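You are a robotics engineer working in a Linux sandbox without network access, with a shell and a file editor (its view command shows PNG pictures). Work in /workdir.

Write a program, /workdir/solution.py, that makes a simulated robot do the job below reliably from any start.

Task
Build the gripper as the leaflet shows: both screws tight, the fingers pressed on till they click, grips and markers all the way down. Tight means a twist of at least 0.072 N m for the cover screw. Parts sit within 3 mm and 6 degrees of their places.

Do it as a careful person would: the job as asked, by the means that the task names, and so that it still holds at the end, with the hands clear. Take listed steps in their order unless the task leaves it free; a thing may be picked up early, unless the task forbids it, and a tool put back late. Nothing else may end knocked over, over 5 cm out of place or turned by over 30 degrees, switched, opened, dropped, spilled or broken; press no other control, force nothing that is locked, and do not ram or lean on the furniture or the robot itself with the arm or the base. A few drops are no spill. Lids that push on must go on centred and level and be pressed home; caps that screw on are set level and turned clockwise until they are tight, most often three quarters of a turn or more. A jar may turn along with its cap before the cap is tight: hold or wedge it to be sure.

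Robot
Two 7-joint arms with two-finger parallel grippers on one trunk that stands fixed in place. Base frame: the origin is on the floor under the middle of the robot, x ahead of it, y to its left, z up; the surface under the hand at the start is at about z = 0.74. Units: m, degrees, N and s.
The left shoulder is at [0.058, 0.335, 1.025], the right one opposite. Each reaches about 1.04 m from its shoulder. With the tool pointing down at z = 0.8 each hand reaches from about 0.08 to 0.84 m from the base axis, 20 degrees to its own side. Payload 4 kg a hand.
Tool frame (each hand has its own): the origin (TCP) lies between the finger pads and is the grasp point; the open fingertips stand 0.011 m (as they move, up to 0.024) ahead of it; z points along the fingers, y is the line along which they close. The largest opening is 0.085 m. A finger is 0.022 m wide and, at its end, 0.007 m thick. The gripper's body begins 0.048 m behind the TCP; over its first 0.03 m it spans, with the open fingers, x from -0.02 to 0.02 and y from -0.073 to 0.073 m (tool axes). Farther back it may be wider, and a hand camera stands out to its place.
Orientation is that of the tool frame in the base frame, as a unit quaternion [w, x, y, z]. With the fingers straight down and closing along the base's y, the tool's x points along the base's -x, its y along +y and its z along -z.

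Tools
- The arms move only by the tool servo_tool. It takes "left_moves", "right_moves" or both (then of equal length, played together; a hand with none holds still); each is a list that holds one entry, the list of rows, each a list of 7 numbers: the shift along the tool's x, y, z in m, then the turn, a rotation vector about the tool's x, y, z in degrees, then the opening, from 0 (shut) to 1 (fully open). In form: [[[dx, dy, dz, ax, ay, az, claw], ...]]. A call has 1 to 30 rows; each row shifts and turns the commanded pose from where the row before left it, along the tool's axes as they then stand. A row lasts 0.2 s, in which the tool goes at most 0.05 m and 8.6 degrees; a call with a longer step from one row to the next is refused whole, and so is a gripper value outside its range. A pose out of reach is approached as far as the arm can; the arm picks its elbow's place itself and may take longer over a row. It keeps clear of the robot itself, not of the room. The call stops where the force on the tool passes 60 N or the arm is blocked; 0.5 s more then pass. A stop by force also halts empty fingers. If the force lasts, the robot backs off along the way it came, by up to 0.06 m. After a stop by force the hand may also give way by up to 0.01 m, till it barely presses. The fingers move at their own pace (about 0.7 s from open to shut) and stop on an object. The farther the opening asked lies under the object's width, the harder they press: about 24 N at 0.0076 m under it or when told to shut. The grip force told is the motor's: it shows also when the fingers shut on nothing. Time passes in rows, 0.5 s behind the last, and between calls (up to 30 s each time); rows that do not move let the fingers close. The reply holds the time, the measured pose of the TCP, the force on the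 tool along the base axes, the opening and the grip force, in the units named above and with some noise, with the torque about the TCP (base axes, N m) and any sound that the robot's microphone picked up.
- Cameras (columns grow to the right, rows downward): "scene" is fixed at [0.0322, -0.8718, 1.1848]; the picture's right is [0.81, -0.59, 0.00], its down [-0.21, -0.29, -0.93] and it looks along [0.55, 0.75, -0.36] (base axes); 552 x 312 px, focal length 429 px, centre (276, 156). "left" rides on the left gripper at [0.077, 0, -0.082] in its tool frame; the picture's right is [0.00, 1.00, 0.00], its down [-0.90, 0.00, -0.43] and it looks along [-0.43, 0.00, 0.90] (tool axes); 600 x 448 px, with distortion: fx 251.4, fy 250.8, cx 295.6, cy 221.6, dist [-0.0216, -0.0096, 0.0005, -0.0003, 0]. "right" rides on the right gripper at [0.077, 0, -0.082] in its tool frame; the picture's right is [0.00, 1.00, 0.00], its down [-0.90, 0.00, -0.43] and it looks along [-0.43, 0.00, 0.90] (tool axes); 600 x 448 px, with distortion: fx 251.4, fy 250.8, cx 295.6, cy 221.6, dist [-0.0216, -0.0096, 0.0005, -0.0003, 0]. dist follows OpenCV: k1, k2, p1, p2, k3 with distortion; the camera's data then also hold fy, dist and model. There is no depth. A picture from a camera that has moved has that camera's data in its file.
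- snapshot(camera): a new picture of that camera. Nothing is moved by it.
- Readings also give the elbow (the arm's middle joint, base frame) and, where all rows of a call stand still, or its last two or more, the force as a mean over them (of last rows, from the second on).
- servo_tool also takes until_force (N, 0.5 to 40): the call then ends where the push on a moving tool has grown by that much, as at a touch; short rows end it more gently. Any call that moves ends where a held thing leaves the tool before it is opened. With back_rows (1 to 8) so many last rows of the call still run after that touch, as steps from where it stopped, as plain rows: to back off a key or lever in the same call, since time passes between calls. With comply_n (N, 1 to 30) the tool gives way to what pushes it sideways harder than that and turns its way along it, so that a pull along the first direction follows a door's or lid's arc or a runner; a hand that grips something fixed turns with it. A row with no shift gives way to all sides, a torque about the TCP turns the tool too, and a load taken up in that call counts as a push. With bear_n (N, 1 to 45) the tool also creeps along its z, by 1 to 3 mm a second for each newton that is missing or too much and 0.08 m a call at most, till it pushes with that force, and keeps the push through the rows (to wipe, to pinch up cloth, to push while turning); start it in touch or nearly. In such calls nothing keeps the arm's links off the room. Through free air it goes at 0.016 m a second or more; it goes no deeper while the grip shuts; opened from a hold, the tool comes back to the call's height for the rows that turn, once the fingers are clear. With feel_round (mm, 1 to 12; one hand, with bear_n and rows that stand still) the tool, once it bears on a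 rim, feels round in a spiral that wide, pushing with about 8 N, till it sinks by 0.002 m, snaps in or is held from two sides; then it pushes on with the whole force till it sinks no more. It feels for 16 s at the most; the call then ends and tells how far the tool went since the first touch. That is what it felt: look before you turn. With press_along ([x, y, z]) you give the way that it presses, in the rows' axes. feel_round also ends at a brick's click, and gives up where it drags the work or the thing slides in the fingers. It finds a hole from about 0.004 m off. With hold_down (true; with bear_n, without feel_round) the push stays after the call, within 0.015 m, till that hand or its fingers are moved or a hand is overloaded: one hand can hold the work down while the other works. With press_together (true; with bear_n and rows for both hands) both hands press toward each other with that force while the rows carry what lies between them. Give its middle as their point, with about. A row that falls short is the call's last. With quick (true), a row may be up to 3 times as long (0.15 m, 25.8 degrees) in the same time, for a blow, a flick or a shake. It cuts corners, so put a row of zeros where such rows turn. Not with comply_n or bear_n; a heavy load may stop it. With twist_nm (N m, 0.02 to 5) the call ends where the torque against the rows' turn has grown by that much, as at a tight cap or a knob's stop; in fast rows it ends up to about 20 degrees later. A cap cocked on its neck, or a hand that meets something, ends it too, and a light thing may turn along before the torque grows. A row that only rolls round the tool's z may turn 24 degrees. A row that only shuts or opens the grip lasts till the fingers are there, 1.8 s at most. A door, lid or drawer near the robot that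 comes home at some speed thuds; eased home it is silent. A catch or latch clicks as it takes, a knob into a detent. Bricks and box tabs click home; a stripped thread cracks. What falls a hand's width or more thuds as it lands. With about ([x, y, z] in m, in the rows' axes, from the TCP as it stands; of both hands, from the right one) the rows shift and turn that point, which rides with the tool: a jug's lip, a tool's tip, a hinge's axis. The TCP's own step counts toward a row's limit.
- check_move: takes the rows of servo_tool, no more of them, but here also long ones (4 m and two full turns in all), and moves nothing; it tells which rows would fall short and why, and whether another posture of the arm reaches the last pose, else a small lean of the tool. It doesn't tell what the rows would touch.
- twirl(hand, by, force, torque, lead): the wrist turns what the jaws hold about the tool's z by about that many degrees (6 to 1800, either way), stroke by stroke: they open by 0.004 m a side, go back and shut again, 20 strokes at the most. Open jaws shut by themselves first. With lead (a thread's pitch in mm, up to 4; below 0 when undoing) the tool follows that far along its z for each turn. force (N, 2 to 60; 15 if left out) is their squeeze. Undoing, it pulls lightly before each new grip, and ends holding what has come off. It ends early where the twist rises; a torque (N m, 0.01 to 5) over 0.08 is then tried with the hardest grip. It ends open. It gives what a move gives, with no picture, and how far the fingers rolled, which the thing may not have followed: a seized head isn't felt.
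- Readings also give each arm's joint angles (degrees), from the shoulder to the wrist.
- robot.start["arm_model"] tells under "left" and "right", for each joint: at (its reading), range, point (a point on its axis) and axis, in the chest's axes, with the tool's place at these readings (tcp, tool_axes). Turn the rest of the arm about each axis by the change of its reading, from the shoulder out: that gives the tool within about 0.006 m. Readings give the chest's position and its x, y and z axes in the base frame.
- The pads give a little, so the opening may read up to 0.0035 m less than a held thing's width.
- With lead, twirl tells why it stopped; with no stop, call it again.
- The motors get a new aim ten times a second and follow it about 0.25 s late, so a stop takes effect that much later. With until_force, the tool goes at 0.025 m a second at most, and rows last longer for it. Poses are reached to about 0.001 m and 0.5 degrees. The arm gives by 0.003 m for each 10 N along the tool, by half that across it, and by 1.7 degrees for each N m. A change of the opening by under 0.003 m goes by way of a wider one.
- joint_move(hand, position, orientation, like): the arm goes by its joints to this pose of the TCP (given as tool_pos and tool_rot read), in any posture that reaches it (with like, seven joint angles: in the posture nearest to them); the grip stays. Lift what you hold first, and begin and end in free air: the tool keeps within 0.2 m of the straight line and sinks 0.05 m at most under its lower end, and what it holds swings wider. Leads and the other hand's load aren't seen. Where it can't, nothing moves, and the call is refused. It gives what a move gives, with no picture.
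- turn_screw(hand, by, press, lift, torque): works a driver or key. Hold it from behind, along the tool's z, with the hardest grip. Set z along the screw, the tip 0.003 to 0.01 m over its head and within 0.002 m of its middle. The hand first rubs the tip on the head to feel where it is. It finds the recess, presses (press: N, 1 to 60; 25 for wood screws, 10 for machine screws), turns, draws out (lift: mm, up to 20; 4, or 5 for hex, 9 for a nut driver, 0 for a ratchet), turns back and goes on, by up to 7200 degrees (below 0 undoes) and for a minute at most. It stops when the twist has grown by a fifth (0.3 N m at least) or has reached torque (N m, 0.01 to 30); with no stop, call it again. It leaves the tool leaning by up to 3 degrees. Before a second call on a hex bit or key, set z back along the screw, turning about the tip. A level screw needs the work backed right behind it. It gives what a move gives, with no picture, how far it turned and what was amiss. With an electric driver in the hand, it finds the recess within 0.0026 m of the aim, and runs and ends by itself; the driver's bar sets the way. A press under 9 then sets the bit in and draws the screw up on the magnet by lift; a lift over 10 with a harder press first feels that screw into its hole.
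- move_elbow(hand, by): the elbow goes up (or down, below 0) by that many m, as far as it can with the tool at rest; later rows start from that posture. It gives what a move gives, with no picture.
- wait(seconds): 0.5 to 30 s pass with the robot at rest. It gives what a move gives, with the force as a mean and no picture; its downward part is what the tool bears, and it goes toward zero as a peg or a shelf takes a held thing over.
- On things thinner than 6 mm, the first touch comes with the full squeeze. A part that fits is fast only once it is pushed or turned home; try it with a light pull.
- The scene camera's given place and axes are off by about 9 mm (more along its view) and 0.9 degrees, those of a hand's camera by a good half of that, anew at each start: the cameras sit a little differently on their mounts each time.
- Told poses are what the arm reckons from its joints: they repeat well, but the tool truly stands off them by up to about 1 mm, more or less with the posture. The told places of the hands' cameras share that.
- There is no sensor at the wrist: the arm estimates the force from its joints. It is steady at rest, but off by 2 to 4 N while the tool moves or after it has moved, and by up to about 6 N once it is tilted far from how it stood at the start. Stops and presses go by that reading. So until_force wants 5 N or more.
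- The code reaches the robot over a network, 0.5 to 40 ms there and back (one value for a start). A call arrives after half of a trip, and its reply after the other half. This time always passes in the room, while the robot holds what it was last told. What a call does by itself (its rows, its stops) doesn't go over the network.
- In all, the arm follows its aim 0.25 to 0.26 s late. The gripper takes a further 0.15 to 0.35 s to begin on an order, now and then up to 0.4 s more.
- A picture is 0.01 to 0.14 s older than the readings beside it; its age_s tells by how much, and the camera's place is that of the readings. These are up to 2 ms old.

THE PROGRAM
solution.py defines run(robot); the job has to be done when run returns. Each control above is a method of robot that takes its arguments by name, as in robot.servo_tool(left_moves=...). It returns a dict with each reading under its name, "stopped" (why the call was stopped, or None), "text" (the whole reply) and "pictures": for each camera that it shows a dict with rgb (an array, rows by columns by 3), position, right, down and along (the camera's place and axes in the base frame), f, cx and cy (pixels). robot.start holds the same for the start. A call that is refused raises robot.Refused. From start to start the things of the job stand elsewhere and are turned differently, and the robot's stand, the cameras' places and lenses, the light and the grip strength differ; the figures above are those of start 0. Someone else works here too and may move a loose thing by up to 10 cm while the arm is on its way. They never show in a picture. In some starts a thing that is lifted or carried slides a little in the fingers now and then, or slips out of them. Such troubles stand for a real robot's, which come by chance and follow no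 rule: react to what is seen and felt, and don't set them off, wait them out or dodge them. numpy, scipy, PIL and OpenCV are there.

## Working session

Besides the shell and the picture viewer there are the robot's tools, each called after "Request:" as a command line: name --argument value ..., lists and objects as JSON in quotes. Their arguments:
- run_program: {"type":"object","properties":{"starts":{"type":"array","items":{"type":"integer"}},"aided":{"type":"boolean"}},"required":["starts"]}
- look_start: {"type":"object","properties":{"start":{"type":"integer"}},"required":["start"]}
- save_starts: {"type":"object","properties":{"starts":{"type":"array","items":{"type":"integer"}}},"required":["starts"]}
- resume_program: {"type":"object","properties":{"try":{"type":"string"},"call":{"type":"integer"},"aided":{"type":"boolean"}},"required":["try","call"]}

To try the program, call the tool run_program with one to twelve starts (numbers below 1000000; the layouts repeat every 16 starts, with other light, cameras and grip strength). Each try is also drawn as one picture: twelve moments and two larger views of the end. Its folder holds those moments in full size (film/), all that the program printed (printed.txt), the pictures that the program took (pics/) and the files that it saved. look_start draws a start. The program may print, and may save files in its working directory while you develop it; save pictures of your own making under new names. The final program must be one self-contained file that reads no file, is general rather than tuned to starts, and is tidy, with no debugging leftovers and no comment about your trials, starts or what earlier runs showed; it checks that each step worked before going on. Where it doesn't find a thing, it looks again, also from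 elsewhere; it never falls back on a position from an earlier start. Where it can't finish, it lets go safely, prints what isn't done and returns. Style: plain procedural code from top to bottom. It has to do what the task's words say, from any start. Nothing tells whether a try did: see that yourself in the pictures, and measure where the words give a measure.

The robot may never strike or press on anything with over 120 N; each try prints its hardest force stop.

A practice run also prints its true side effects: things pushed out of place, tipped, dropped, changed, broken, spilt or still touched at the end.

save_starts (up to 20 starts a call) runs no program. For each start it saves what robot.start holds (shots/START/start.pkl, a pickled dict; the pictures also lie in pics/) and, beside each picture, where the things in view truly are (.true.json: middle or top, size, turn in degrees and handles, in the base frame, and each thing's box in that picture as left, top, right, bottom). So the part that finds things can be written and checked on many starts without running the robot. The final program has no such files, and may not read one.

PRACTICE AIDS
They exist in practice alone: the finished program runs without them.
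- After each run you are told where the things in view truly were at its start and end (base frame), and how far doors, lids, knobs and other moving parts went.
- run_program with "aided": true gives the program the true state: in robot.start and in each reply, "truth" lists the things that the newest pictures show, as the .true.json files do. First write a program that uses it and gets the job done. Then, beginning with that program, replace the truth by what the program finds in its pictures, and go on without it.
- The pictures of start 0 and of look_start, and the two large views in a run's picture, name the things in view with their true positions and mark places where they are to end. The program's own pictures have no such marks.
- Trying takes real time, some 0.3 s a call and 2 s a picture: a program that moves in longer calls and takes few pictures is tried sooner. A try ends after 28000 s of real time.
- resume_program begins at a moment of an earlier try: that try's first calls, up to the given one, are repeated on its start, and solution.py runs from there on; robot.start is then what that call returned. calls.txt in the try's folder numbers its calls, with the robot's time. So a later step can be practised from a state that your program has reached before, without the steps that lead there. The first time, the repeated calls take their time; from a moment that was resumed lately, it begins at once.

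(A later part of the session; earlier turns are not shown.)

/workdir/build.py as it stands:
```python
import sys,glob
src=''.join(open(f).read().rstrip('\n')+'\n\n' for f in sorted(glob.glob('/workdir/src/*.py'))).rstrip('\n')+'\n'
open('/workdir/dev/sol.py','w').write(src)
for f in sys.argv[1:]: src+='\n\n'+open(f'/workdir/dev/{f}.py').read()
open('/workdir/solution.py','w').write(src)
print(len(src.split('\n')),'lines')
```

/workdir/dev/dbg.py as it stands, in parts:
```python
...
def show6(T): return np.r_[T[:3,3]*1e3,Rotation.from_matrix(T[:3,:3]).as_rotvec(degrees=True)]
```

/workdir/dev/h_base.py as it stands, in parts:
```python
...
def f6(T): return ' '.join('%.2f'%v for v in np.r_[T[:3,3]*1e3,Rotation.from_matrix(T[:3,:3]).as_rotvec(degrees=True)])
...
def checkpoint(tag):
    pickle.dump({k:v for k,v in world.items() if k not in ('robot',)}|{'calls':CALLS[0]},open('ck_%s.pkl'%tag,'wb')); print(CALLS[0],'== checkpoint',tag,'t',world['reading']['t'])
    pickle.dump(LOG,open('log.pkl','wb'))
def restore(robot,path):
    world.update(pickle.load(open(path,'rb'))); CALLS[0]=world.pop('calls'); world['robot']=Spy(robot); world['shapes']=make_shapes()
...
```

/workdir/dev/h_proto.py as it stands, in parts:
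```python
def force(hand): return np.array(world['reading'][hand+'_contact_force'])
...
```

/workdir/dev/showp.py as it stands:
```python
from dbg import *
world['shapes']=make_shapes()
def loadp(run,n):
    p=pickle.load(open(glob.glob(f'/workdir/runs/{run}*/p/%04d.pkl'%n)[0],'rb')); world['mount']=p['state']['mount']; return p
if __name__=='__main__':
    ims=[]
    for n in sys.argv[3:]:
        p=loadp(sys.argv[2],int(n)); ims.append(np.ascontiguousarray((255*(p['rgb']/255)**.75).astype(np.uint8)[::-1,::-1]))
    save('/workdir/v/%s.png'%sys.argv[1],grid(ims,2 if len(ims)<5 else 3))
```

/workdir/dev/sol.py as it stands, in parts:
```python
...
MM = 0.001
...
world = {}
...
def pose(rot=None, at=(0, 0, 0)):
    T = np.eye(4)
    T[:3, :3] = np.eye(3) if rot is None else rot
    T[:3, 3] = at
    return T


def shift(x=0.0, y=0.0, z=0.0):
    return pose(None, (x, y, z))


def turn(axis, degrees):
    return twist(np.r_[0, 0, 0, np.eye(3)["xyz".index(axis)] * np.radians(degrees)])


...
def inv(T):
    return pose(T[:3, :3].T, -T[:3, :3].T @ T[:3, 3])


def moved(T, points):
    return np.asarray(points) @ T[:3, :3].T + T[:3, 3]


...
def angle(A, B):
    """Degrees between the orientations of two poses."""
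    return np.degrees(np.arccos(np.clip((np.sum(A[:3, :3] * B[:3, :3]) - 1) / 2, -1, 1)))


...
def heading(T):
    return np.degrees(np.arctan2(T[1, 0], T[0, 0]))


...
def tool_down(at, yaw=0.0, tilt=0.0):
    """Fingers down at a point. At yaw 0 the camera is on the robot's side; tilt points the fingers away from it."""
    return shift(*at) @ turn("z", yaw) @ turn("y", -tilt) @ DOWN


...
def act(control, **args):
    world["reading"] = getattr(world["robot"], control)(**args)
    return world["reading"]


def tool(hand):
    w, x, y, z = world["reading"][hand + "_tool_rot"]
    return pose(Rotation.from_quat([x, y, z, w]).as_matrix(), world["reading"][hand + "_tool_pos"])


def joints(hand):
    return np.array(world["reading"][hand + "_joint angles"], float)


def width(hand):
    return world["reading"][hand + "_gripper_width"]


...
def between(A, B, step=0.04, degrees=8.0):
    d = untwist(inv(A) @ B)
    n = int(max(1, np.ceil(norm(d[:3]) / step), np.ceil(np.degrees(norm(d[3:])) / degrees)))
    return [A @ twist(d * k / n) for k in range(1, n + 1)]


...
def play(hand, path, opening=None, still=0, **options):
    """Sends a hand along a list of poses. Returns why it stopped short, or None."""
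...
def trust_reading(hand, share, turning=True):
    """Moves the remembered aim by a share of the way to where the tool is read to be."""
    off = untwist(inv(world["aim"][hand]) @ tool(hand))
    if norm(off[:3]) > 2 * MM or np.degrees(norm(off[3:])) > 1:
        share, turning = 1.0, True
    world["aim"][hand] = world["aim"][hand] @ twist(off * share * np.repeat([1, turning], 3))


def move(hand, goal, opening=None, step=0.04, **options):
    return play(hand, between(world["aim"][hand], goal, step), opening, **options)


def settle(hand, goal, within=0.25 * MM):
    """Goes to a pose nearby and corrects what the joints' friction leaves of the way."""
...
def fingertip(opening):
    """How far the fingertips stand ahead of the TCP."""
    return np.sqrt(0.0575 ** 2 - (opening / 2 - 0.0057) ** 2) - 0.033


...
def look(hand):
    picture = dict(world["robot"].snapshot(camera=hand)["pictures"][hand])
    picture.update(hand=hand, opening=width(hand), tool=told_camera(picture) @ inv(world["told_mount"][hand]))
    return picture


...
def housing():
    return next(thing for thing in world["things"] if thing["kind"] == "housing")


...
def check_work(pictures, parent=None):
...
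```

View /workdir/v/a.png

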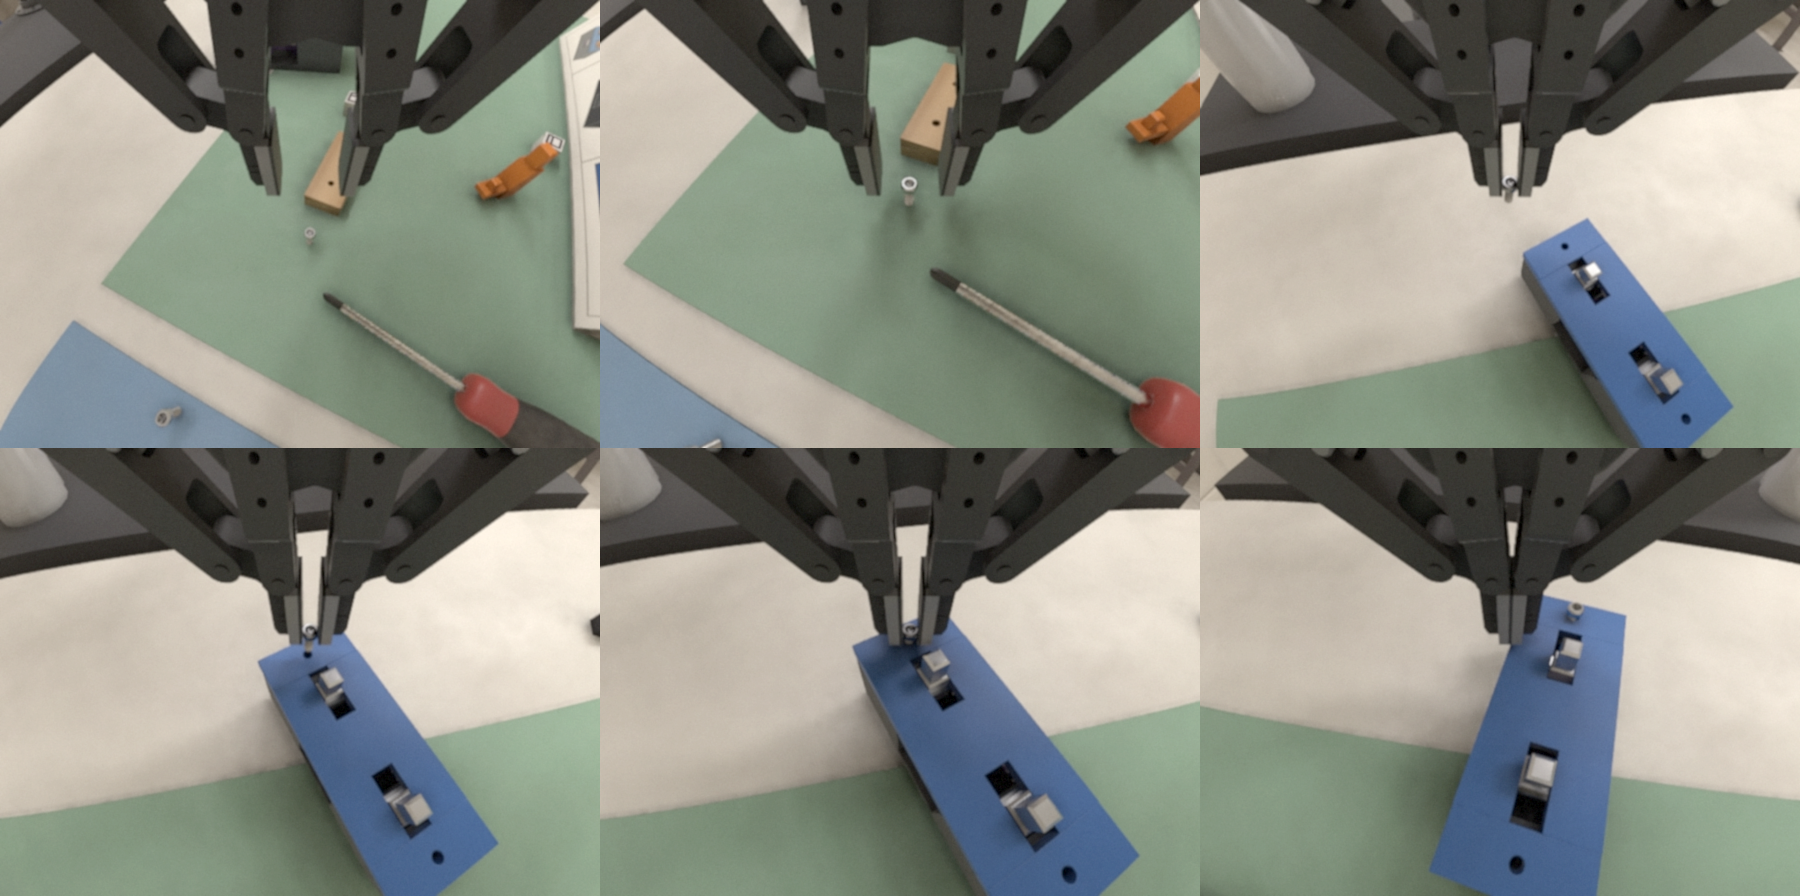

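```bash
cd /workdir && cat > dev/h_x1.py <<'E'
def tr(name):
    return [(t['centre'],t['yaw'],t['tilt']) for t in TRUTH['now'] if t['name']==name]
def tq(h): return np.array(world['reading'][h+'_ft_torque'])
def run(robot):
    restore(robot,'/workdir/runs/012_start4/ck_screw_in.pkl'); hd='right'
    s=world['held'][hd]; at=(tool(hd)@s['in_hand'])[:3,3]; H=housing()['pose']
    play(hd,[],.016,still=3)
    base=[tool_down((at[0],at[1],H[2,3]+.0606+.0015+fingertip(.009)),heading(H)+a) for a in (0,180)]
    B=min(base,key=lambda T:angle(T,tool(hd)))
    move(hd,B@turn('z',-45),still=2); print(joints(hd),f6(inv(B)@tool(hd)),force(hd))
    for k in range(30):
        play(hd,[],0,still=2); t0=tq(hd)[2]; w=width(hd); f0=force(hd)
        why=play(hd,between(world['aim'][hd],B@turn('z',45),degrees=15),twist_nm=.1,still=2)
        print(k,'w',w,width(hd),'tq',t0,tq(hd)[2],'f',f0,force(hd),'ang %.1f'%heading(inv(B)@tool(hd)),tr('cover screw')[:1],tr('gripper housing'),'t',world['reading']['t'])
        play(hd,[],.015,still=2)
        if why: break
        play(hd,between(world['aim'][hd],B@turn('z',-45),degrees=22.5),still=1)
        if k%6==5: look(hd); checkpoint('s%d'%k)
    look(hd); checkpoint('tw1')
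E
python build.py h_base h_proto h_x1
```

```text
931 lines
```

Request:
resume_program --try "012_start4" --call 197 --aided true

```text
start 4: the program ran to its end; ended at 333 s after 39 calls; force stops 0; side effects: none; picture: runs/013_start4/film.png
truly, at the start (base frame, m): gripper housing middle [0.45, -0.001, 0.766], turned 18.0 degrees; servo middle [0.453, -0.114, 0.762], turned -145.0 degrees; pinion middle [0.397, -0.099, 0.743], turned 73.0 degrees; jaw rack middle [0.675, 0.029, 0.757], turned -53.0 degrees; jaw rack middle [0.591, 0.005, 0.757], turned 88.0 degrees; slotted cover middle [0.672, 0.15, 0.744], turned 165.0 degrees; finger grip middle [0.45, 0.339, 0.752], turned 113.0 degrees; finger marker middle [0.563, -0.063, 0.749], turned -87.0 degrees; finger grip middle [0.384, 0.285, 0.75], turned 59.0 degrees; finger marker middle [0.754, -0.038, 0.749], turned -13.0 degrees; cover screw middle [0.582, -0.221, 0.75], turned 54.0 degrees; cover screw middle [0.554, -0.361, 0.75], turned 151.0 degrees; gripper finger middle [0.712, -0.109, 0.767], turned 42.0 degrees; gripper finger middle [0.566, 0.305, 0.767], turned -165.0 degrees; cross screwdriver middle [0.709, -0.275, 0.755], turned 170.0 degrees; rover battery middle [0.509, -0.48, 0.753], turned -90.0 degrees
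truly, at the end (base frame, m): gripper housing middle [0.446, -0.002, 0.766], turned 20.0 degrees; servo middle [0.447, -0.002, 0.77], turned -160.0 degrees; jaw rack middle [0.45, 0.005, 0.799], turned -161.0 degrees; jaw rack middle [0.443, -0.01, 0.799], turned 20.0 degrees; slotted cover middle [0.445, -0.003, 0.797], turned -160.0 degrees; finger grip middle [0.45, 0.339, 0.752], turned 113.0 degrees; finger marker middle [0.563, -0.063, 0.749], turned -87.0 degrees; finger grip middle [0.384, 0.285, 0.75], turned 59.0 degrees; finger marker middle [0.754, -0.038, 0.749], turned -13.0 degrees; cover screw middle [0.389, -0.023, 0.796], turned 100.0 degrees; gripper finger middle [0.712, -0.109, 0.767], turned 42.0 degrees; gripper finger middle [0.566, 0.305, 0.767], turned -165.0 degrees; cross screwdriver middle [0.709, -0.275, 0.755], turned 170.0 degrees
[ 34.5  36.2 -12.4 102.1  11.   42.7   9.9] 1.71 0.47 -0.31 -0.15 0.21 -44.85 [-0.5  0.2  0.1]
0 w 0.0089 0.0089 tq -0.21 -0.06 f [-3.3  0.9  0.3] [0.1 0.4 0.3] ang 45.5 [([0.393, -0.02, 0.799], 19.0, 0)] [([0.45, -0.001, 0.766], 18.0, 0)] t 277.7
1 w 0.0089 0.0089 tq -0.13 0.05 f [-3.5 -0.8  2.4] [-2.6 -1.5  0.8] ang 45.7 [([0.393, -0.02, 0.799], -71.0, 0)] [([0.45, -0.001, 0.766], 18.0, 0)] t 284.4
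2 w 0.0089 0.0089 tq -0.02 -0.15 f [-2.2  0.8  0.8] [-2.  -2.6 -0.3] ang 45.5 [([0.392, -0.02, 0.799], -161.0, 0)] [([0.45, -0.002, 0.766], 18.0, 0)] t 291.4
3 w 0.0089 0.0089 tq -0.14 -0.09 f [-3.2  0.7  0.4] [-4.  -0.8  1.3] ang 45.5 [([0.392, -0.02, 0.799], 110.0, 0)] [([0.45, -0.002, 0.766], 18.0, 0)] t 298.3
4 w 0.0089 0.0089 tq -0.11 -0.22 f [-2.1  2.7  1.2] [-2.6 -2.2  2. ] ang 45.4 [([0.392, -0.019, 0.798], 20.0, 0)] [([0.449, -0.002, 0.766], 17.0, 0)] t 304.8
5 w 0.0089 0.0089 tq 0.0 -0.06 f [-2.8  0.7  3.1] [-2.7 -2.2  0.9] ang 45.6 [([0.391, -0.019, 0.798], -70.0, 0)] [([0.448, -0.002, 0.766], 17.0, 0)] t 311.7
224 == checkpoint s5 t 314.8
6 w 0.0089 0.0089 tq -0.08 -0.11 f [-3.6  1.3  2.6] [-4.3 -2.6  3.5] ang 45.6 [([0.39, -0.02, 0.798], -155.0, 0)] [([0.448, -0.002, 0.766], 18.0, 0)] t 318.3
7 w 0.0089 0.0089 tq -0.26 -0.09 f [-4.   2.1  3.8] [-5.1 -2.8  3.8] ang 45.4 [([0.39, -0.02, 0.797], 121.0, 0)] [([0.447, -0.002, 0.766], 18.0, 0)] t 325.4
234    > stopped in row 3 (right hand): the torque grew by the amount asked; the commanded pose is now the measured one
8 w 0.0089 0.0089 tq -0.17 -0.04 f [-4.3  2.2  3.3] [-2.4  1.5  2. ] ang -20.2 [([0.389, -0.023, 0.797], 100.0, 1)] [([0.446, -0.002, 0.766], 20.0, 1)] t 331.2
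236 == checkpoint tw1 t 332.6
```

```bash
cd /workdir/dev && ls ../runs/013_start4/p && python showp.py a 013 224 236; tail -42 ../runs/013_start4/calls.txt | head -14; python -c "
from showp import *
for n in (224,236):
    p=loadp('013',n); print(show6(p['tool']))
"
```

```text
0224.pkl
0236.pkl
195 264.9 s servo_tool
196 265.8 s servo_tool
197 269.1 s servo_tool
198 271.2 s servo_tool
199 274.2 s servo_tool
200 275.5 s servo_tool
201 277.7 s servo_tool
202 279.2 s servo_tool
203 281.0 s servo_tool
204 282.3 s servo_tool
205 284.4 s servo_tool
206 286.0 s servo_tool
207 287.7 s servo_tool
208 289.2 s servo_tool
[393.36 -19.06 826.12 153.56  93.52   0.86]
[ 392.24  -20.03  826.38 -169.93  -58.65    0.45]
```

View /workdir/v/a.png

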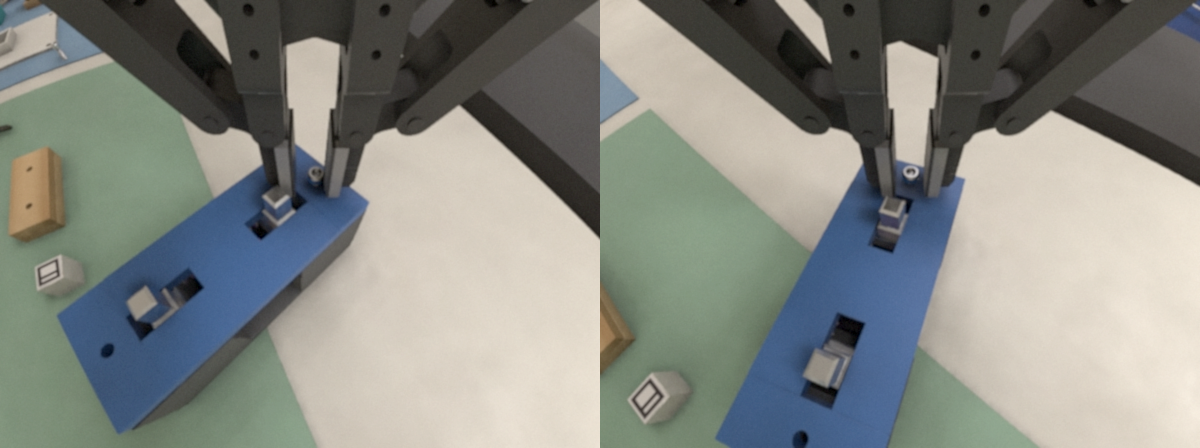

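```bash
cd /workdir && cat > dev/h_x1.py <<'E'
def tr(name):
    return [(t['centre'],t['yaw'],t['tilt']) for t in TRUTH['now'] if t['name']==name]
def tq(h): return np.array(world['reading'][h+'_ft_torque'])
def run(robot):
    restore(robot,'/workdir/runs/013_start4/ck_tw1.pkl'); hd='right'
    s=world['held'][hd]; world['held'][hd]=None
    v=[]
    for k in range(8): act('wait',seconds=.5); v.append(tq(hd))
    print('tq rest',np.mean(v,0),np.std(v,0))
    move(hd,shift(z=.002)@world['aim'][hd],.016)
    housing()['pose']=shift(.446,-.002,.739)@turn('z',20)
    for k in range(16):
        if k%2==0:
            a=look(hd); check_work([a]); check_work([a])
        H=housing()['pose']; at=moved(H,[-.06,0,.0606+.0018+fingertip(.009)])
        B=min([tool_down(at,heading(H)+a) for a in (0,180)],key=lambda T:angle(T,tool(hd)))
        play(hd,between(world['aim'][hd],B@turn('z',-42),degrees=8),still=1); trust_reading(hd,.5); settle(hd,B@turn('z',-42),.4*MM)
        play(hd,[],0,still=1); t0=tq(hd)[2]; w=width(hd); f0=force(hd); p0=(inv(B)@tool(hd))[:3,3]*1e3
        A=world['aim'][hd]@shift(z=.002)
        why=play(hd,[A]+between(A,A@turn('z',84),degrees=14),still=2)
        print(k,'w',w,width(hd),'tq',t0,tq(hd)[2],'f',f0,force(hd),'p',p0.round(1),((inv(B)@tool(hd))[:3,3]*1e3).round(1),tr('cover screw')[:1],tr('gripper housing'),'t',world['reading']['t'])
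        play(hd,[world['aim'][hd]@shift(z=-.002)],still=1); play(hd,[],.015,still=1)
        if why: break
        play(hd,between(world['aim'][hd],world['aim'][hd]@turn('z',-42),degrees=21),still=1)
    look(hd); checkpoint('tw1')
E
python build.py h_base h_proto h_x1
```

```text
937 lines
```

Request:
resume_program --try "013_start4" --call 236 --aided true

```text
start 4: the program ran to its end; ended at 539 s after 168 calls; force stops 0; side effects: gr cover is still touched; picture: runs/014_start4/film.png
truly, at the start (base frame, m): gripper housing middle [0.45, -0.001, 0.766], turned 18.0 degrees; servo middle [0.453, -0.114, 0.762], turned -145.0 degrees; pinion middle [0.397, -0.099, 0.743], turned 73.0 degrees; jaw rack middle [0.675, 0.029, 0.757], turned -53.0 degrees; jaw rack middle [0.591, 0.005, 0.757], turned 88.0 degrees; slotted cover middle [0.672, 0.15, 0.744], turned 165.0 degrees; finger grip middle [0.45, 0.339, 0.752], turned 113.0 degrees; finger marker middle [0.563, -0.063, 0.749], turned -87.0 degrees; finger grip middle [0.384, 0.285, 0.75], turned 59.0 degrees; finger marker middle [0.754, -0.038, 0.749], turned -13.0 degrees; cover screw middle [0.582, -0.221, 0.75], turned 54.0 degrees; cover screw middle [0.554, -0.361, 0.75], turned 151.0 degrees; gripper finger middle [0.712, -0.109, 0.767], turned 42.0 degrees; gripper finger middle [0.566, 0.305, 0.767], turned -165.0 degrees; cross screwdriver middle [0.709, -0.275, 0.755], turned 170.0 degrees; rover battery middle [0.509, -0.48, 0.753], turned -90.0 degrees
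truly, at the end (base frame, m): gripper housing middle [0.445, -0.002, 0.766], turned 10.0 degrees; servo middle [0.446, -0.002, 0.77], turned -170.0 degrees; jaw rack middle [0.448, 0.004, 0.799], turned -173.0 degrees; jaw rack middle [0.442, -0.009, 0.799], turned 10.0 degrees; slotted cover middle [0.444, -0.004, 0.796], turned -172.0 degrees; finger grip middle [0.45, 0.339, 0.752], turned 113.0 degrees; finger marker middle [0.563, -0.063, 0.749], turned -87.0 degrees; finger grip middle [0.384, 0.285, 0.75], turned 59.0 degrees; finger marker middle [0.754, -0.038, 0.749], turned -13.0 degrees; cover screw middle [0.386, -0.012, 0.793], turned -160.0 degrees; gripper finger middle [0.712, -0.109, 0.767], turned 42.0 degrees; gripper finger middle [0.566, 0.305, 0.767], turned -165.0 degrees; cross screwdriver middle [0.709, -0.275, 0.755], turned 170.0 degrees
 1.1  1.7] [-2.5 -0.9  5.4] p [-0.5 -0.5 -0.1] [-0.5  1.   0.6] [([0.387, -0.019, 0.795], 150.0, 1)] [([0.446, -0.002, 0.766], 16.0, 1)] t 440.6
328 work housing sup 0.24 d -0.56 -0.51 -0.03 -0.05 0.07 -0.55 | at 448.33 -1.71 739.22 -0.11 -1.56 15.51
328 work housing sup 0.29 d -0.60 -0.89 -0.13 -0.28 0.19 -0.75 | at 447.99 -2.73 739.08 -0.41 -1.41 14.76
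8 w 0.0089 0.0089 tq -0.15 0.09 f [-1.7  1.8  0. ] [-3.8 -0.7  5.5] p [-0.4 -0.3 -0.4] [-0.6  1.1  0.2] [([0.387, -0.018, 0.794], 66.0, 1)] [([0.445, -0.002, 0.766], 16.0, 1)] t 455.6
9 w 0.0089 0.0089 tq -0.13 -0.12 f [-2.2 -0.3  2.1] [-4.1 -0.8  5.3] p [-0.5 -0.6 -0.5] [-1.   1.   0.1] [([0.387, -0.018, 0.794], -18.0, 1)] [([0.445, -0.002, 0.766], 15.0, 1)] t 465.2
348 work housing sup 0.41 d 0.03 0.05 0.09 0.01 -0.11 -0.64 | at 448.00 -2.67 739.17 -0.37 -1.51 14.12
348 work housing sup 0.40 d 0.75 -0.16 0.21 -0.00 -0.41 -0.36 | at 448.76 -2.65 739.40 -0.32 -1.92 13.76
10 w 0.0089 0.0089 tq -0.18 -0.28 f [-1.8  0.3  0.4] [-1.7 -4.7  5.7] p [ 0.1 -0.1  0.3] [-0.5  1.6  0.8] [([0.386, -0.018, 0.794], -100.0, 1)] [([0.445, -0.002, 0.766], 15.0, 1)] t 480.3
11 w 0.0089 0.0089 tq -0.13 0.07 f [-3.1  1.2  1.6] [-4.2 -0.4  3.1] p [-0.7 -0.8 -0.4] [-1.7 -0.2  0.7] [([0.385, -0.017, 0.794], 177.0, 1)] [([0.444, -0.002, 0.766], 14.0, 1)] t 492.7
371 work housing sup 0.35 d 1.26 0.39 0.37 0.02 -0.32 -0.95 | at 449.87 -1.97 739.81 -0.25 -2.24 12.82
371 work housing sup 0.51 d 0.71 -0.01 -0.20 0.01 -0.24 -0.47 | at 450.58 -1.82 739.64 -0.20 -2.48 12.35
12 w 0.0089 0.0089 tq -0.12 -0.02 f [-2.7  1.8  2. ] [-4.1 -3.6  7.4] p [-0.2 -0.8 -0.3] [-0.3  2.2  0.3] [([0.385, -0.015, 0.794], 91.0, 1)] [([0.444, -0.002, 0.766], 13.0, 1)] t 503.9
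13 w 0.0089 0.0089 tq -0.1 -0.18 f [-4.3  2.1  1.8] [-3.2 -0.6  4.9] p [-1.1 -0.9 -0.8] [-1.7  0.5  0.5] [([0.385, -0.014, 0.794], 4.0, 1)] [([0.444, -0.002, 0.766], 12.0, 1)] t 515.3
389 work housing sup 0.32 d -0.61 -0.55 -0.50 -0.17 0.14 -1.12 | at 450.12 -2.49 739.11 -0.36 -2.36 11.22
389 work housing sup 0.43 d 0.15 0.54 0.06 0.18 -0.00 -0.59 | at 450.16 -1.94 739.18 -0.17 -2.35 10.64
14 w 0.0089 0.0089 tq -0.08 -0.12 f [-2.4  1.3  2.4] [-2.9 -0.1  5.2] p [-1.  -0.5 -0.6] [-0.4  0.4  0.1] [([0.386, -0.012, 0.793], -81.0, 1)] [([0.445, -0.002, 0.766], 10.0, 1)] t 525.6
15 w 0.0089 0.0089 tq -0.07 0.03 f [-3.8  1.2  1.9] [-3.9 -0.2  5.1] p [-0.9 -1.3 -0.5] [-1.  -0.3  0.2] [([0.386, -0.012, 0.793], -160.0, 1)] [([0.446, -0.002, 0.766], 10.0, 1)] t 535.2
404 == checkpoint tw1 t 538.5
```

```bash
cd /workdir/dev && cut -c1-230 ../runs/014_start4/printed.txt | head -24; ls ../runs/014_start4/p; python showp.py a 014 $(ls ../runs/014_start4/p | sed 's/.pkl//' | awk 'NR==1||NR==3||NR==5||NR==7||NR==8||NR==9')
```

```text
tq rest [-0.1225  -0.17625 -0.06125] [0.03031089 0.02446298 0.02712817]
246 work housing sup 0.34 d 0.20 -0.05 0.03 0.06 -0.11 -0.19 | at 446.20 -1.98 739.03 0.08 -0.10 19.81
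246 work housing sup 0.39 d 0.61 -0.41 0.41 -0.11 -0.42 -0.26 | at 446.92 -2.16 739.44 0.04 -0.53 19.55
0 w 0.0089 0.0089 tq -0.09 0.01 f [-0.8  1.6  0.9] [-3.7 -0.8  4.9] p [-0.5 -0.  -0.1] [-0.6  0.4  0.2] [([0.389, -0.023, 0.796], 12.0, 1)] [([0.446, -0.002, 0.766], 20.0, 1)] t 353.5
1 w 0.0089 0.0089 tq 0.04 0.0 f [ 0.  -0.5  1.1] [-1.9 -1.2  3.1] p [ 0.  -0.7  0.7] [-0.   0.7  1. ] [([0.389, -0.022, 0.796], -72.0, 1)] [([0.446, -0.002, 0.766], 20.0, 1)] t 367.9
271 work housing sup 0.41 d 0.45 0.35 0.01 -0.10 -0.18 -0.63 | at 447.23 -1.68 739.45 -0.02 -0.73 18.92
271 work housing sup 0.47 d 0.88 -0.15 -0.06 -0.09 -0.46 -0.30 | at 448.11 -1.53 739.40 -0.03 -1.20 18.62
2 w 0.0089 0.0089 tq -0.02 -0.07 f [-1.7  0.1  1.3] [-1.5 -3.5  6. ] p [-0.  -1.  -0.3] [-0.4  1.4  0.3] [([0.388, -0.022, 0.796], -156.0, 1)] [([0.446, -0.002, 0.766], 19.0, 1)] t 382.8
3 w 0.0089 0.0089 tq 0.01 -0.07 f [-4.2  0.9  3. ] [-3.7  0.8  5.4] p [-0.8 -1.6 -1.1] [-1.8 -1.3  0. ] [([0.387, -0.02, 0.795], 127.0, 1)] [([0.445, -0.002, 0.766], 18.0, 1)] t 393.0
291 work housing sup 0.34 d 0.43 0.45 0.18 -0.01 -0.06 -0.97 | at 448.37 -0.97 739.59 -0.02 -1.26 17.64
291 work housing sup 0.51 d 1.07 -0.05 -0.23 -0.04 -0.45 -0.36 | at 449.41 -0.70 739.38 0.02 -1.72 17.28
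4 w 0.0089 0.0089 tq -0.16 -0.01 f [-2.1  2.3  0.7] [-2.1 -3.8  6.4] p [-0.4 -0.6 -0.7] [-1.1  2.6  0.4] [([0.387, -0.021, 0.795], 43.0, 1)] [([0.445, -0.002, 0.766], 18.0, 1)] t 403.3
5 w 0.0089 0.0089 tq -0.21 -0.15 f [-2.7  2.6  0.3] [-0.8  3.3  2.4] p [-0.3 -0.4 -0.2] [0.3 0.1 0.8] [([0.388, -0.018, 0.795], -42.0, 1)] [([0.446, -0.002, 0.766], 15.0, 1)] t 418.4
311 work housing sup 0.17 d -0.32 0.40 -0.15 0.04 0.05 -0.51 | at 448.99 -0.41 739.23 0.06 -1.67 16.78
311 work housing sup 0.17 d -0.45 -0.54 0.06 -0.12 0.06 -0.71 | at 448.72 -1.06 739.27 -0.06 -1.63 16.06
6 w 0.0089 0.0089 tq -0.11 -0.15 f [-2.6  2.3  0.9] [-2.8 -0.6  3.2] p [-0.3 -0.  -0.4] [-1.1  0.6  0.6] [([0.387, -0.018, 0.795], -126.0, 1)] [([0.446, -0.002, 0.766], 16.0, 1)] t 429.9
7 w 0.0089 0.0089 tq -0.21 -0.24 f [-3.6  1.1  1.7] [-2.5 -0.9  5.4] p [-0.5 -0.5 -0.1] [-0.5  1.   0.6] [([0.387, -0.019, 0.795], 150.0, 1)] [([0.446, -0.002, 0.766], 16.0, 1)] t 440.6
328 work housing sup 0.24 d -0.56 -0.51 -0.03 -0.05 0.07 -0.55 | at 448.33 -1.71 739.22 -0.11 -1.56 15.51
328 work housing sup 0.29 d -0.60 -0.89 -0.13 -0.28 0.19 -0.75 | at 447.99 -2.73 739.08 -0.41 -1.41 14.76
8 w 0.0089 0.0089 tq -0.15 0.09 f [-1.7  1.8  0. ] [-3.8 -0.7  5.5] p [-0.4 -0.3 -0.4] [-0.6  1.1  0.2] [([0.387, -0.018, 0.794], 66.0, 1)] [([0.445, -0.002, 0.766], 16.0, 1)] t 455.6
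9 w 0.0089 0.0089 tq -0.13 -0.12 f [-2.2 -0.3  2.1] [-4.1 -0.8  5.3] p [-0.5 -0.6 -0.5] [-1.   1.   0.1] [([0.387, -0.018, 0.794], -18.0, 1)] [([0.445, -0.002, 0.766], 15.0, 1)] t 465.2
348 work housing sup 0.41 d 0.03 0.05 0.09 0.01 -0.11 -0.64 | at 448.00 -2.67 739.17 -0.37 -1.51 14.12
348 work housing sup 0.40 d 0.75 -0.16 0.21 -0.00 -0.41 -0.36 | at 448.76 -2.65 739.40 -0.32 -1.92 13.76
10 w 0.0089 0.0089 tq -0.18 -0.28 f [-1.8  0.3  0.4] [-1.7 -4.7  5.7] p [ 0.1 -0.1  0.3] [-0.5  1.6  0.8] [([0.386, -0.018, 0.794], -100.0, 1)] [([0.445, -0.002, 0.766], 15.0, 1)] t 480.3
0246.pkl
0271.pkl
0291.pkl
0311.pkl
0328.pkl
0348.pkl
0371.pkl
0389.pkl
0404.pkl
```

View /workdir/v/a.png

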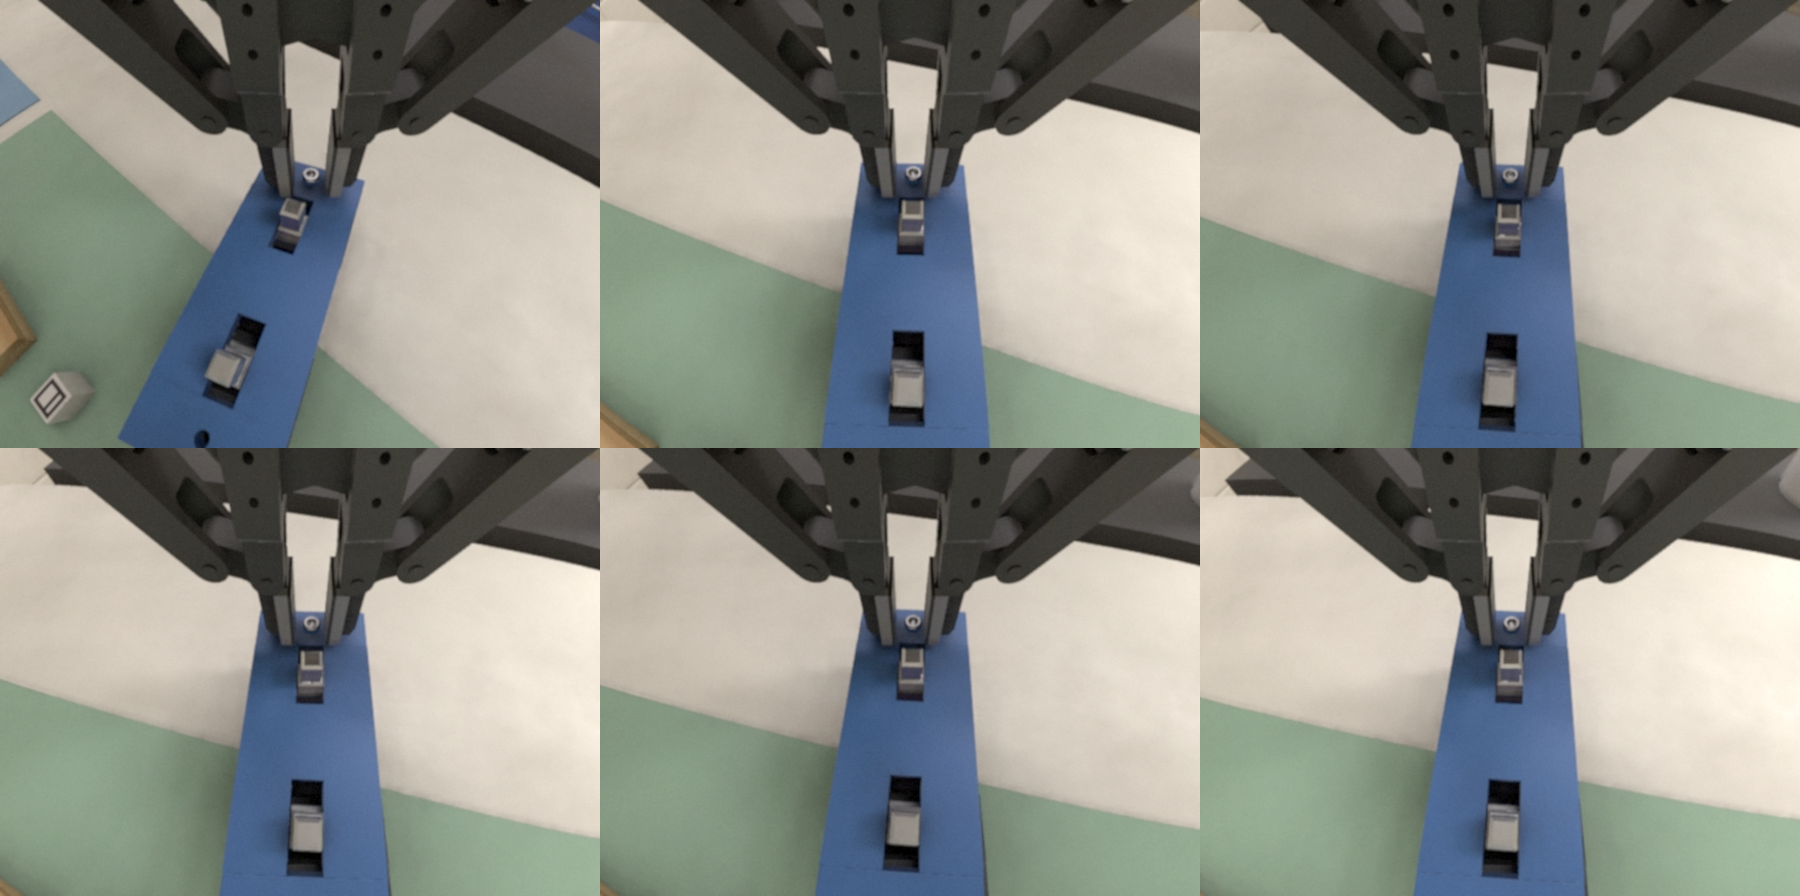

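```bash
cd /workdir
cat > dev/h_x1.py <<'E'
def tr(name):
    return [(t['centre'],t['yaw'],t['tilt']) for t in TRUTH['now'] if t['name']==name]
def tq(h,n=1):
    v=[world['reading'][h+'_ft_torque'][2]]
    for k in range(n-1): act('wait',seconds=.5); v.append(world['reading'][h+'_ft_torque'][2])
    return round(float(np.mean(v)),3)
def run(robot):
    restore(robot,'/workdir/runs/014_start4/ck_tw1.pkl'); hd='right'
    B=world['aim'][hd]
    for k in range(7):
        play(hd,between(world['aim'][hd],B@turn('z',-42),degrees=14),still=1)
        play(hd,[],0,still=1); t0=tq(hd,4); w=width(hd); f0=force(hd); p0=(inv(B)@tool(hd))[:3,3]*1e3
        A=world['aim'][hd]@shift(z=.003)
        why=play(hd,[A]+between(A,A@turn('z',84),degrees=10),still=2)
        print(k,'w',w,width(hd),world['reading'][hd+'_grasp_force'],'tq',t0,tq(hd,4),'f',f0,force(hd),'p',p0.round(1),((inv(B)@tool(hd))[:3,3]*1e3).round(1),tr('cover screw')[:1],tr('gripper housing'),'t',world['reading']['t'])
        play(hd,[world['aim'][hd]@shift(z=-.003)],still=1); play(hd,[],.015,still=1)
        if why or abs(tr('gripper housing')[0][1]-10)>15: break
    play(hd,between(world['aim'][hd],B,degrees=14),still=1)
    look(hd); checkpoint('tw1')
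E
python build.py h_base h_proto h_x1
```

```text
931 lines
```

Request:
resume_program --try "014_start4" --call 404 --aided true

```text
start 4: the program ran to its end; ended at 641 s after 79 calls; force stops 0; side effects: none; picture: runs/015_start4/film.png
truly, at the start (base frame, m): gripper housing middle [0.45, -0.001, 0.766], turned 18.0 degrees; servo middle [0.453, -0.114, 0.762], turned -145.0 degrees; pinion middle [0.397, -0.099, 0.743], turned 73.0 degrees; jaw rack middle [0.675, 0.029, 0.757], turned -53.0 degrees; jaw rack middle [0.591, 0.005, 0.757], turned 88.0 degrees; slotted cover middle [0.672, 0.15, 0.744], turned 165.0 degrees; finger grip middle [0.45, 0.339, 0.752], turned 113.0 degrees; finger marker middle [0.563, -0.063, 0.749], turned -87.0 degrees; finger grip middle [0.384, 0.285, 0.75], turned 59.0 degrees; finger marker middle [0.754, -0.038, 0.749], turned -13.0 degrees; cover screw middle [0.582, -0.221, 0.75], turned 54.0 degrees; cover screw middle [0.554, -0.361, 0.75], turned 151.0 degrees; gripper finger middle [0.712, -0.109, 0.767], turned 42.0 degrees; gripper finger middle [0.566, 0.305, 0.767], turned -165.0 degrees; cross screwdriver middle [0.709, -0.275, 0.755], turned 170.0 degrees; rover battery middle [0.509, -0.48, 0.753], turned -90.0 degrees
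truly, at the end (base frame, m): gripper housing middle [0.447, -0.004, 0.766], turned 8.0 degrees; servo middle [0.447, -0.004, 0.77], turned -172.0 degrees; jaw rack middle [0.45, 0.001, 0.799], turned -175.0 degrees; jaw rack middle [0.443, -0.011, 0.799], turned 8.0 degrees; slotted cover middle [0.446, -0.006, 0.797], turned -174.0 degrees; finger grip middle [0.45, 0.339, 0.752], turned 113.0 degrees; finger marker middle [0.563, -0.063, 0.749], turned -87.0 degrees; finger grip middle [0.384, 0.285, 0.75], turned 59.0 degrees; finger marker middle [0.754, -0.038, 0.749], turned -13.0 degrees; cover screw middle [0.387, -0.012, 0.793], turned 69.0 degrees; gripper finger middle [0.712, -0.109, 0.767], turned 42.0 degrees; gripper finger middle [0.566, 0.305, 0.767], turned -165.0 degrees; cross screwdriver middle [0.709, -0.275, 0.755], turned 170.0 degrees
0 w 0.0089 0.0089 37.0 tq -0.18 -0.048 f [-3.4  0.9  3.4] [-3.1  2.6  6.2] p [-0.8 -0.5 -0.4] [ 0.1 -1.4  0.1] [([0.387, -0.011, 0.793], 120.0, 2)] [([0.447, -0.002, 0.766], 8.0, 2)] t 550.6
1 w 0.0089 0.0089 36.9 tq -0.105 -0.013 f [-3.9  0.6  3.1] [-1.3  2.8  6.5] p [-0.6 -0.1 -0.6] [ 0.5 -1.4  0.4] [([0.387, -0.011, 0.793], 78.0, 2)] [([0.448, -0.003, 0.766], 8.0, 2)] t 565.3
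2 w 0.0089 0.0089 37.2 tq -0.115 -0.015 f [-1.5  0.5  3.2] [-2.  -1.2  8. ] p [ 0.  -0.2 -0.5] [0.7 0.7 0.3] [([0.387, -0.013, 0.793], 75.0, 1)] [([0.447, -0.003, 0.766], 9.0, 2)] t 579.8
3 w 0.0089 0.0089 36.8 tq -0.075 -0.092 f [-1.8  1.5  3.3] [-2.2  2.4  6.8] p [-0.2 -0.2 -0.2] [ 0.8 -0.7  0.3] [([0.387, -0.012, 0.793], 72.0, 2)] [([0.448, -0.003, 0.766], 8.0, 2)] t 594.3
4 w 0.0089 0.0089 37.3 tq -0.028 -0.198 f [-2.9  0.4  3.6] [-1.5  0.6  8.8] p [-0.8  0.5 -0.3] [ 0.9 -0.7  0.2] [([0.387, -0.011, 0.793], 70.0, 2)] [([0.448, -0.004, 0.766], 7.0, 2)] t 609.0
5 w 0.0089 0.0089 37.0 tq -0.043 0.0 f [-3.3  1.1  2.5] [-1.1 -0.4  6.8] p [-0.6 -0.1 -0.3] [0.4 0.2 0.5] [([0.387, -0.012, 0.793], 69.0, 2)] [([0.447, -0.004, 0.766], 8.0, 2)] t 623.4
6 w 0.0089 0.0089 36.2 tq -0.1 -0.035 f [-3.   0.2  1.6] [-2.6 -2.   7.8] p [-0.4  0.  -0.1] [0.5 0.6 0.2] [([0.387, -0.013, 0.793], 69.0, 2)] [([0.447, -0.004, 0.766], 8.0, 2)] t 637.8
483 == checkpoint tw1 t 641.2
```

```bash
cd /workdir && cat > dev/h_x1.py <<'E'
def tr(name):
    return [(t['centre'],t['yaw'],t['tilt']) for t in TRUTH['now'] if t['name']==name]
def run(robot):
    restore(robot,'/workdir/runs/015_start4/ck_tw1.pkl'); hd='right'
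    B=world['aim'][hd]
    for shut in (0,.015):
      for lim in (.08,.12,.16,.22):
        play(hd,between(world['aim'][hd],B@turn('z',-40),degrees=14),still=1); trust_reading(hd,.5)
        play(hd,[],shut,still=1)
        A=world['aim'][hd]@shift(z=.002*(shut==0)); play(hd,[A],still=1)
        why=play(hd,between(A,A@turn('z',80),degrees=5),twist_nm=lim)
        print(shut,lim,bool(why),'ang %.0f'%heading(inv(B)@tool(hd)),world['reading'][hd+'_ft_torque'][2],tr('cover screw')[:1],tr('gripper housing'))
        play(hd,[],.015,still=1); play(hd,[pose(world['aim'][hd][:3,:3],B[:3,3])],still=1)
    play(hd,between(world['aim'][hd],B@turn('z',-25),degrees=14),still=1); checkpoint('pre'); print(joints(hd))
    r=act('twirl',hand=hd,by=50,force=15,lead=0.7,torque=.1); print(joints(hd),'ang %.0f'%heading(inv(B)@tool(hd)),r['t'],tr('cover screw')[:1],tr('gripper housing'))
    world['aim'][hd]=tool(hd); look(hd); checkpoint('tw')
E
python build.py h_base h_proto h_x1
```

```text
928 lines
```

Request:
resume_program --try "015_start4" --call 483 --aided true

```text
start 4: the program ran to its end; ended at 729 s after 51 calls; force stops 0; side effects: none; picture: runs/016_start4/film.png
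truly, at the start (base frame, m): gripper housing middle [0.45, -0.001, 0.766], turned 18.0 degrees; servo middle [0.453, -0.114, 0.762], turned -145.0 degrees; pinion middle [0.397, -0.099, 0.743], turned 73.0 degrees; jaw rack middle [0.675, 0.029, 0.757], turned -53.0 degrees; jaw rack middle [0.591, 0.005, 0.757], turned 88.0 degrees; slotted cover middle [0.672, 0.15, 0.744], turned 165.0 degrees; finger grip middle [0.45, 0.339, 0.752], turned 113.0 degrees; finger marker middle [0.563, -0.063, 0.749], turned -87.0 degrees; finger grip middle [0.384, 0.285, 0.75], turned 59.0 degrees; finger marker middle [0.754, -0.038, 0.749], turned -13.0 degrees; cover screw middle [0.582, -0.221, 0.75], turned 54.0 degrees; cover screw middle [0.554, -0.361, 0.75], turned 151.0 degrees; gripper finger middle [0.712, -0.109, 0.767], turned 42.0 degrees; gripper finger middle [0.566, 0.305, 0.767], turned -165.0 degrees; cross screwdriver middle [0.709, -0.275, 0.755], turned 170.0 degrees; rover battery middle [0.509, -0.48, 0.753], turned -90.0 degrees
truly, at the end (base frame, m): gripper housing middle [0.446, -0.005, 0.766], turned 7.0 degrees; servo middle [0.446, -0.005, 0.77], turned -173.0 degrees; jaw rack middle [0.449, 0.0, 0.799], turned -175.0 degrees; jaw rack middle [0.442, -0.012, 0.799], turned 7.0 degrees; slotted cover middle [0.445, -0.007, 0.796], turned -175.0 degrees; finger grip middle [0.45, 0.339, 0.752], turned 113.0 degrees; finger marker middle [0.563, -0.063, 0.749], turned -87.0 degrees; finger grip middle [0.384, 0.285, 0.75], turned 59.0 degrees; finger marker middle [0.754, -0.038, 0.749], turned -13.0 degrees; cover screw middle [0.386, -0.013, 0.793], turned 65.0 degrees; gripper finger middle [0.712, -0.109, 0.767], turned 42.0 degrees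; gripper finger middle [0.566, 0.305, 0.767], turned -165.0 degrees; cross screwdriver middle [0.709, -0.275, 0.755], turned 170.0 degrees
0 0.08 False ang 40 -0.07 [([0.387, -0.013, 0.793], 67.0, 2)] [([0.447, -0.004, 0.766], 8.0, 2)]
493    > stopped in row 3 (right hand): the torque grew by the amount asked; the commanded pose is now the measured one
0 0.12 True ang -31 -0.04 [([0.387, -0.014, 0.793], 68.0, 1)] [([0.447, -0.004, 0.766], 9.0, 1)]
0 0.16 False ang 40 -0.01 [([0.387, -0.011, 0.793], 64.0, 2)] [([0.447, -0.004, 0.766], 6.0, 2)]
505    > stopped in row 4 (right hand): the torque grew by the amount asked; the commanded pose is now the measured one
0 0.22 True ang -28 -0.04 [([0.387, -0.011, 0.793], 65.0, 1)] [([0.447, -0.005, 0.766], 6.0, 1)]
0.015 0.08 False ang 40 -0.08 [([0.387, -0.011, 0.793], 65.0, 2)] [([0.447, -0.005, 0.766], 6.0, 2)]
0.015 0.12 False ang 40 -0.14 [([0.387, -0.011, 0.793], 65.0, 2)] [([0.447, -0.005, 0.766], 6.0, 2)]
0.015 0.16 False ang 40 0.11 [([0.387, -0.011, 0.793], 65.0, 2)] [([0.447, -0.005, 0.766], 6.0, 2)]
0.015 0.22 False ang 40 -0.12 [([0.387, -0.011, 0.793], 65.0, 2)] [([0.447, -0.005, 0.766], 6.0, 2)]
532 == checkpoint pre t 715.5
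[  3.3  74.1 -89.3 100.5  74.2  86.4 -67.9]
533    > fingers rolled: 31.0
533    > strokes: 2
533    > stopped: the twist at the wrist rose to the torque asked for
[  3.4  69.1 -83.6 101.   70.5  80.  -76.5] ang -14 728.6 [([0.386, -0.013, 0.793], 65.0, 2)] [([0.446, -0.005, 0.766], 7.0, 1)]
534 == checkpoint tw t 728.6
```

```bash
cd /workdir && cat > dev/h_x1.py <<'E'
def tr(name):
    return [(t['centre'],t['yaw'],t['tilt']) for t in TRUTH['now'] if t['name']==name]
def run(robot):
    restore(robot,'/workdir/runs/012_start4/ck_screw_in.pkl'); hd='right'
    play(hd,[],.015,still=2); move(hd,shift(z=.0028)@world['aim'][hd],still=2); play(hd,[],0,still=3); z0=tool(hd)[2,3]; f0=force(hd)[2]
    out=[]
    for k in range(16):
        play(hd,[world['aim'][hd]@shift(z=.001)],still=3); out.append('%d:%.1f/%.1f'%(k+1,(z0-tool(hd)[2,3])*1e3,world['reading'][hd+'_mean force'][2]-f0))
    print(out,world['reading'][hd+'_grasp_force'],width(hd),tr('cover screw'),tr('gripper housing')); look(hd)
E
python build.py h_base h_proto h_x1
```

```text
921 lines
```

Request:
resume_program --try "012_start4" --call 197 --aided true

```text
start 4: the program ran to its end; ended at 294 s after 20 calls; force stops 0; side effects: gr screw0 is still touched; picture: runs/017_start4/film.png
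truly, at the start (base frame, m): gripper housing middle [0.45, -0.001, 0.766], turned 18.0 degrees; servo middle [0.453, -0.114, 0.762], turned -145.0 degrees; pinion middle [0.397, -0.099, 0.743], turned 73.0 degrees; jaw rack middle [0.675, 0.029, 0.757], turned -53.0 degrees; jaw rack middle [0.591, 0.005, 0.757], turned 88.0 degrees; slotted cover middle [0.672, 0.15, 0.744], turned 165.0 degrees; finger grip middle [0.45, 0.339, 0.752], turned 113.0 degrees; finger marker middle [0.563, -0.063, 0.749], turned -87.0 degrees; finger grip middle [0.384, 0.285, 0.75], turned 59.0 degrees; finger marker middle [0.754, -0.038, 0.749], turned -13.0 degrees; cover screw middle [0.582, -0.221, 0.75], turned 54.0 degrees; cover screw middle [0.554, -0.361, 0.75], turned 151.0 degrees; gripper finger middle [0.712, -0.109, 0.767], turned 42.0 degrees; gripper finger middle [0.566, 0.305, 0.767], turned -165.0 degrees; cross screwdriver middle [0.709, -0.275, 0.755], turned 170.0 degrees; rover battery middle [0.509, -0.48, 0.753], turned -90.0 degrees
truly, at the end (base frame, m): gripper housing middle [0.449, -0.001, 0.766], turned 18.0 degrees; servo middle [0.45, -0.001, 0.77], turned -162.0 degrees; jaw rack middle [0.454, 0.007, 0.799], turned -163.0 degrees; jaw rack middle [0.443, -0.009, 0.799], turned 18.0 degrees; slotted cover middle [0.449, -0.002, 0.797], turned -162.0 degrees; finger grip middle [0.45, 0.339, 0.752], turned 113.0 degrees; finger marker middle [0.563, -0.063, 0.749], turned -87.0 degrees; finger grip middle [0.384, 0.285, 0.75], turned 59.0 degrees; finger marker middle [0.754, -0.038, 0.749], turned -13.0 degrees; gripper finger middle [0.712, -0.109, 0.767], turned 42.0 degrees; gripper finger middle [0.566, 0.305, 0.767], turned -165.0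 degrees; cross screwdriver middle [0.709, -0.275, 0.755], turned 170.0 degrees
['1:0.7/0.4', '2:0.8/2.1', '3:0.9/4.2', '4:0.9/6.3', '5:1.0/8.2', '6:1.0/10.2', '7:1.1/12.2', '8:1.1/14.1', '9:1.1/15.9', '10:1.1/15.9', '11:1.1/17.9', '12:1.1/19.9', '13:1.2/21.6', '14:1.2/23.7', '15:1.2/25.3', '16:1.3/27.0'] 27.2 0.0 [([0.392, -0.02, 0.798], 106.0, 1)] [([0.449, -0.001, 0.766], 18.0, 2)]
```

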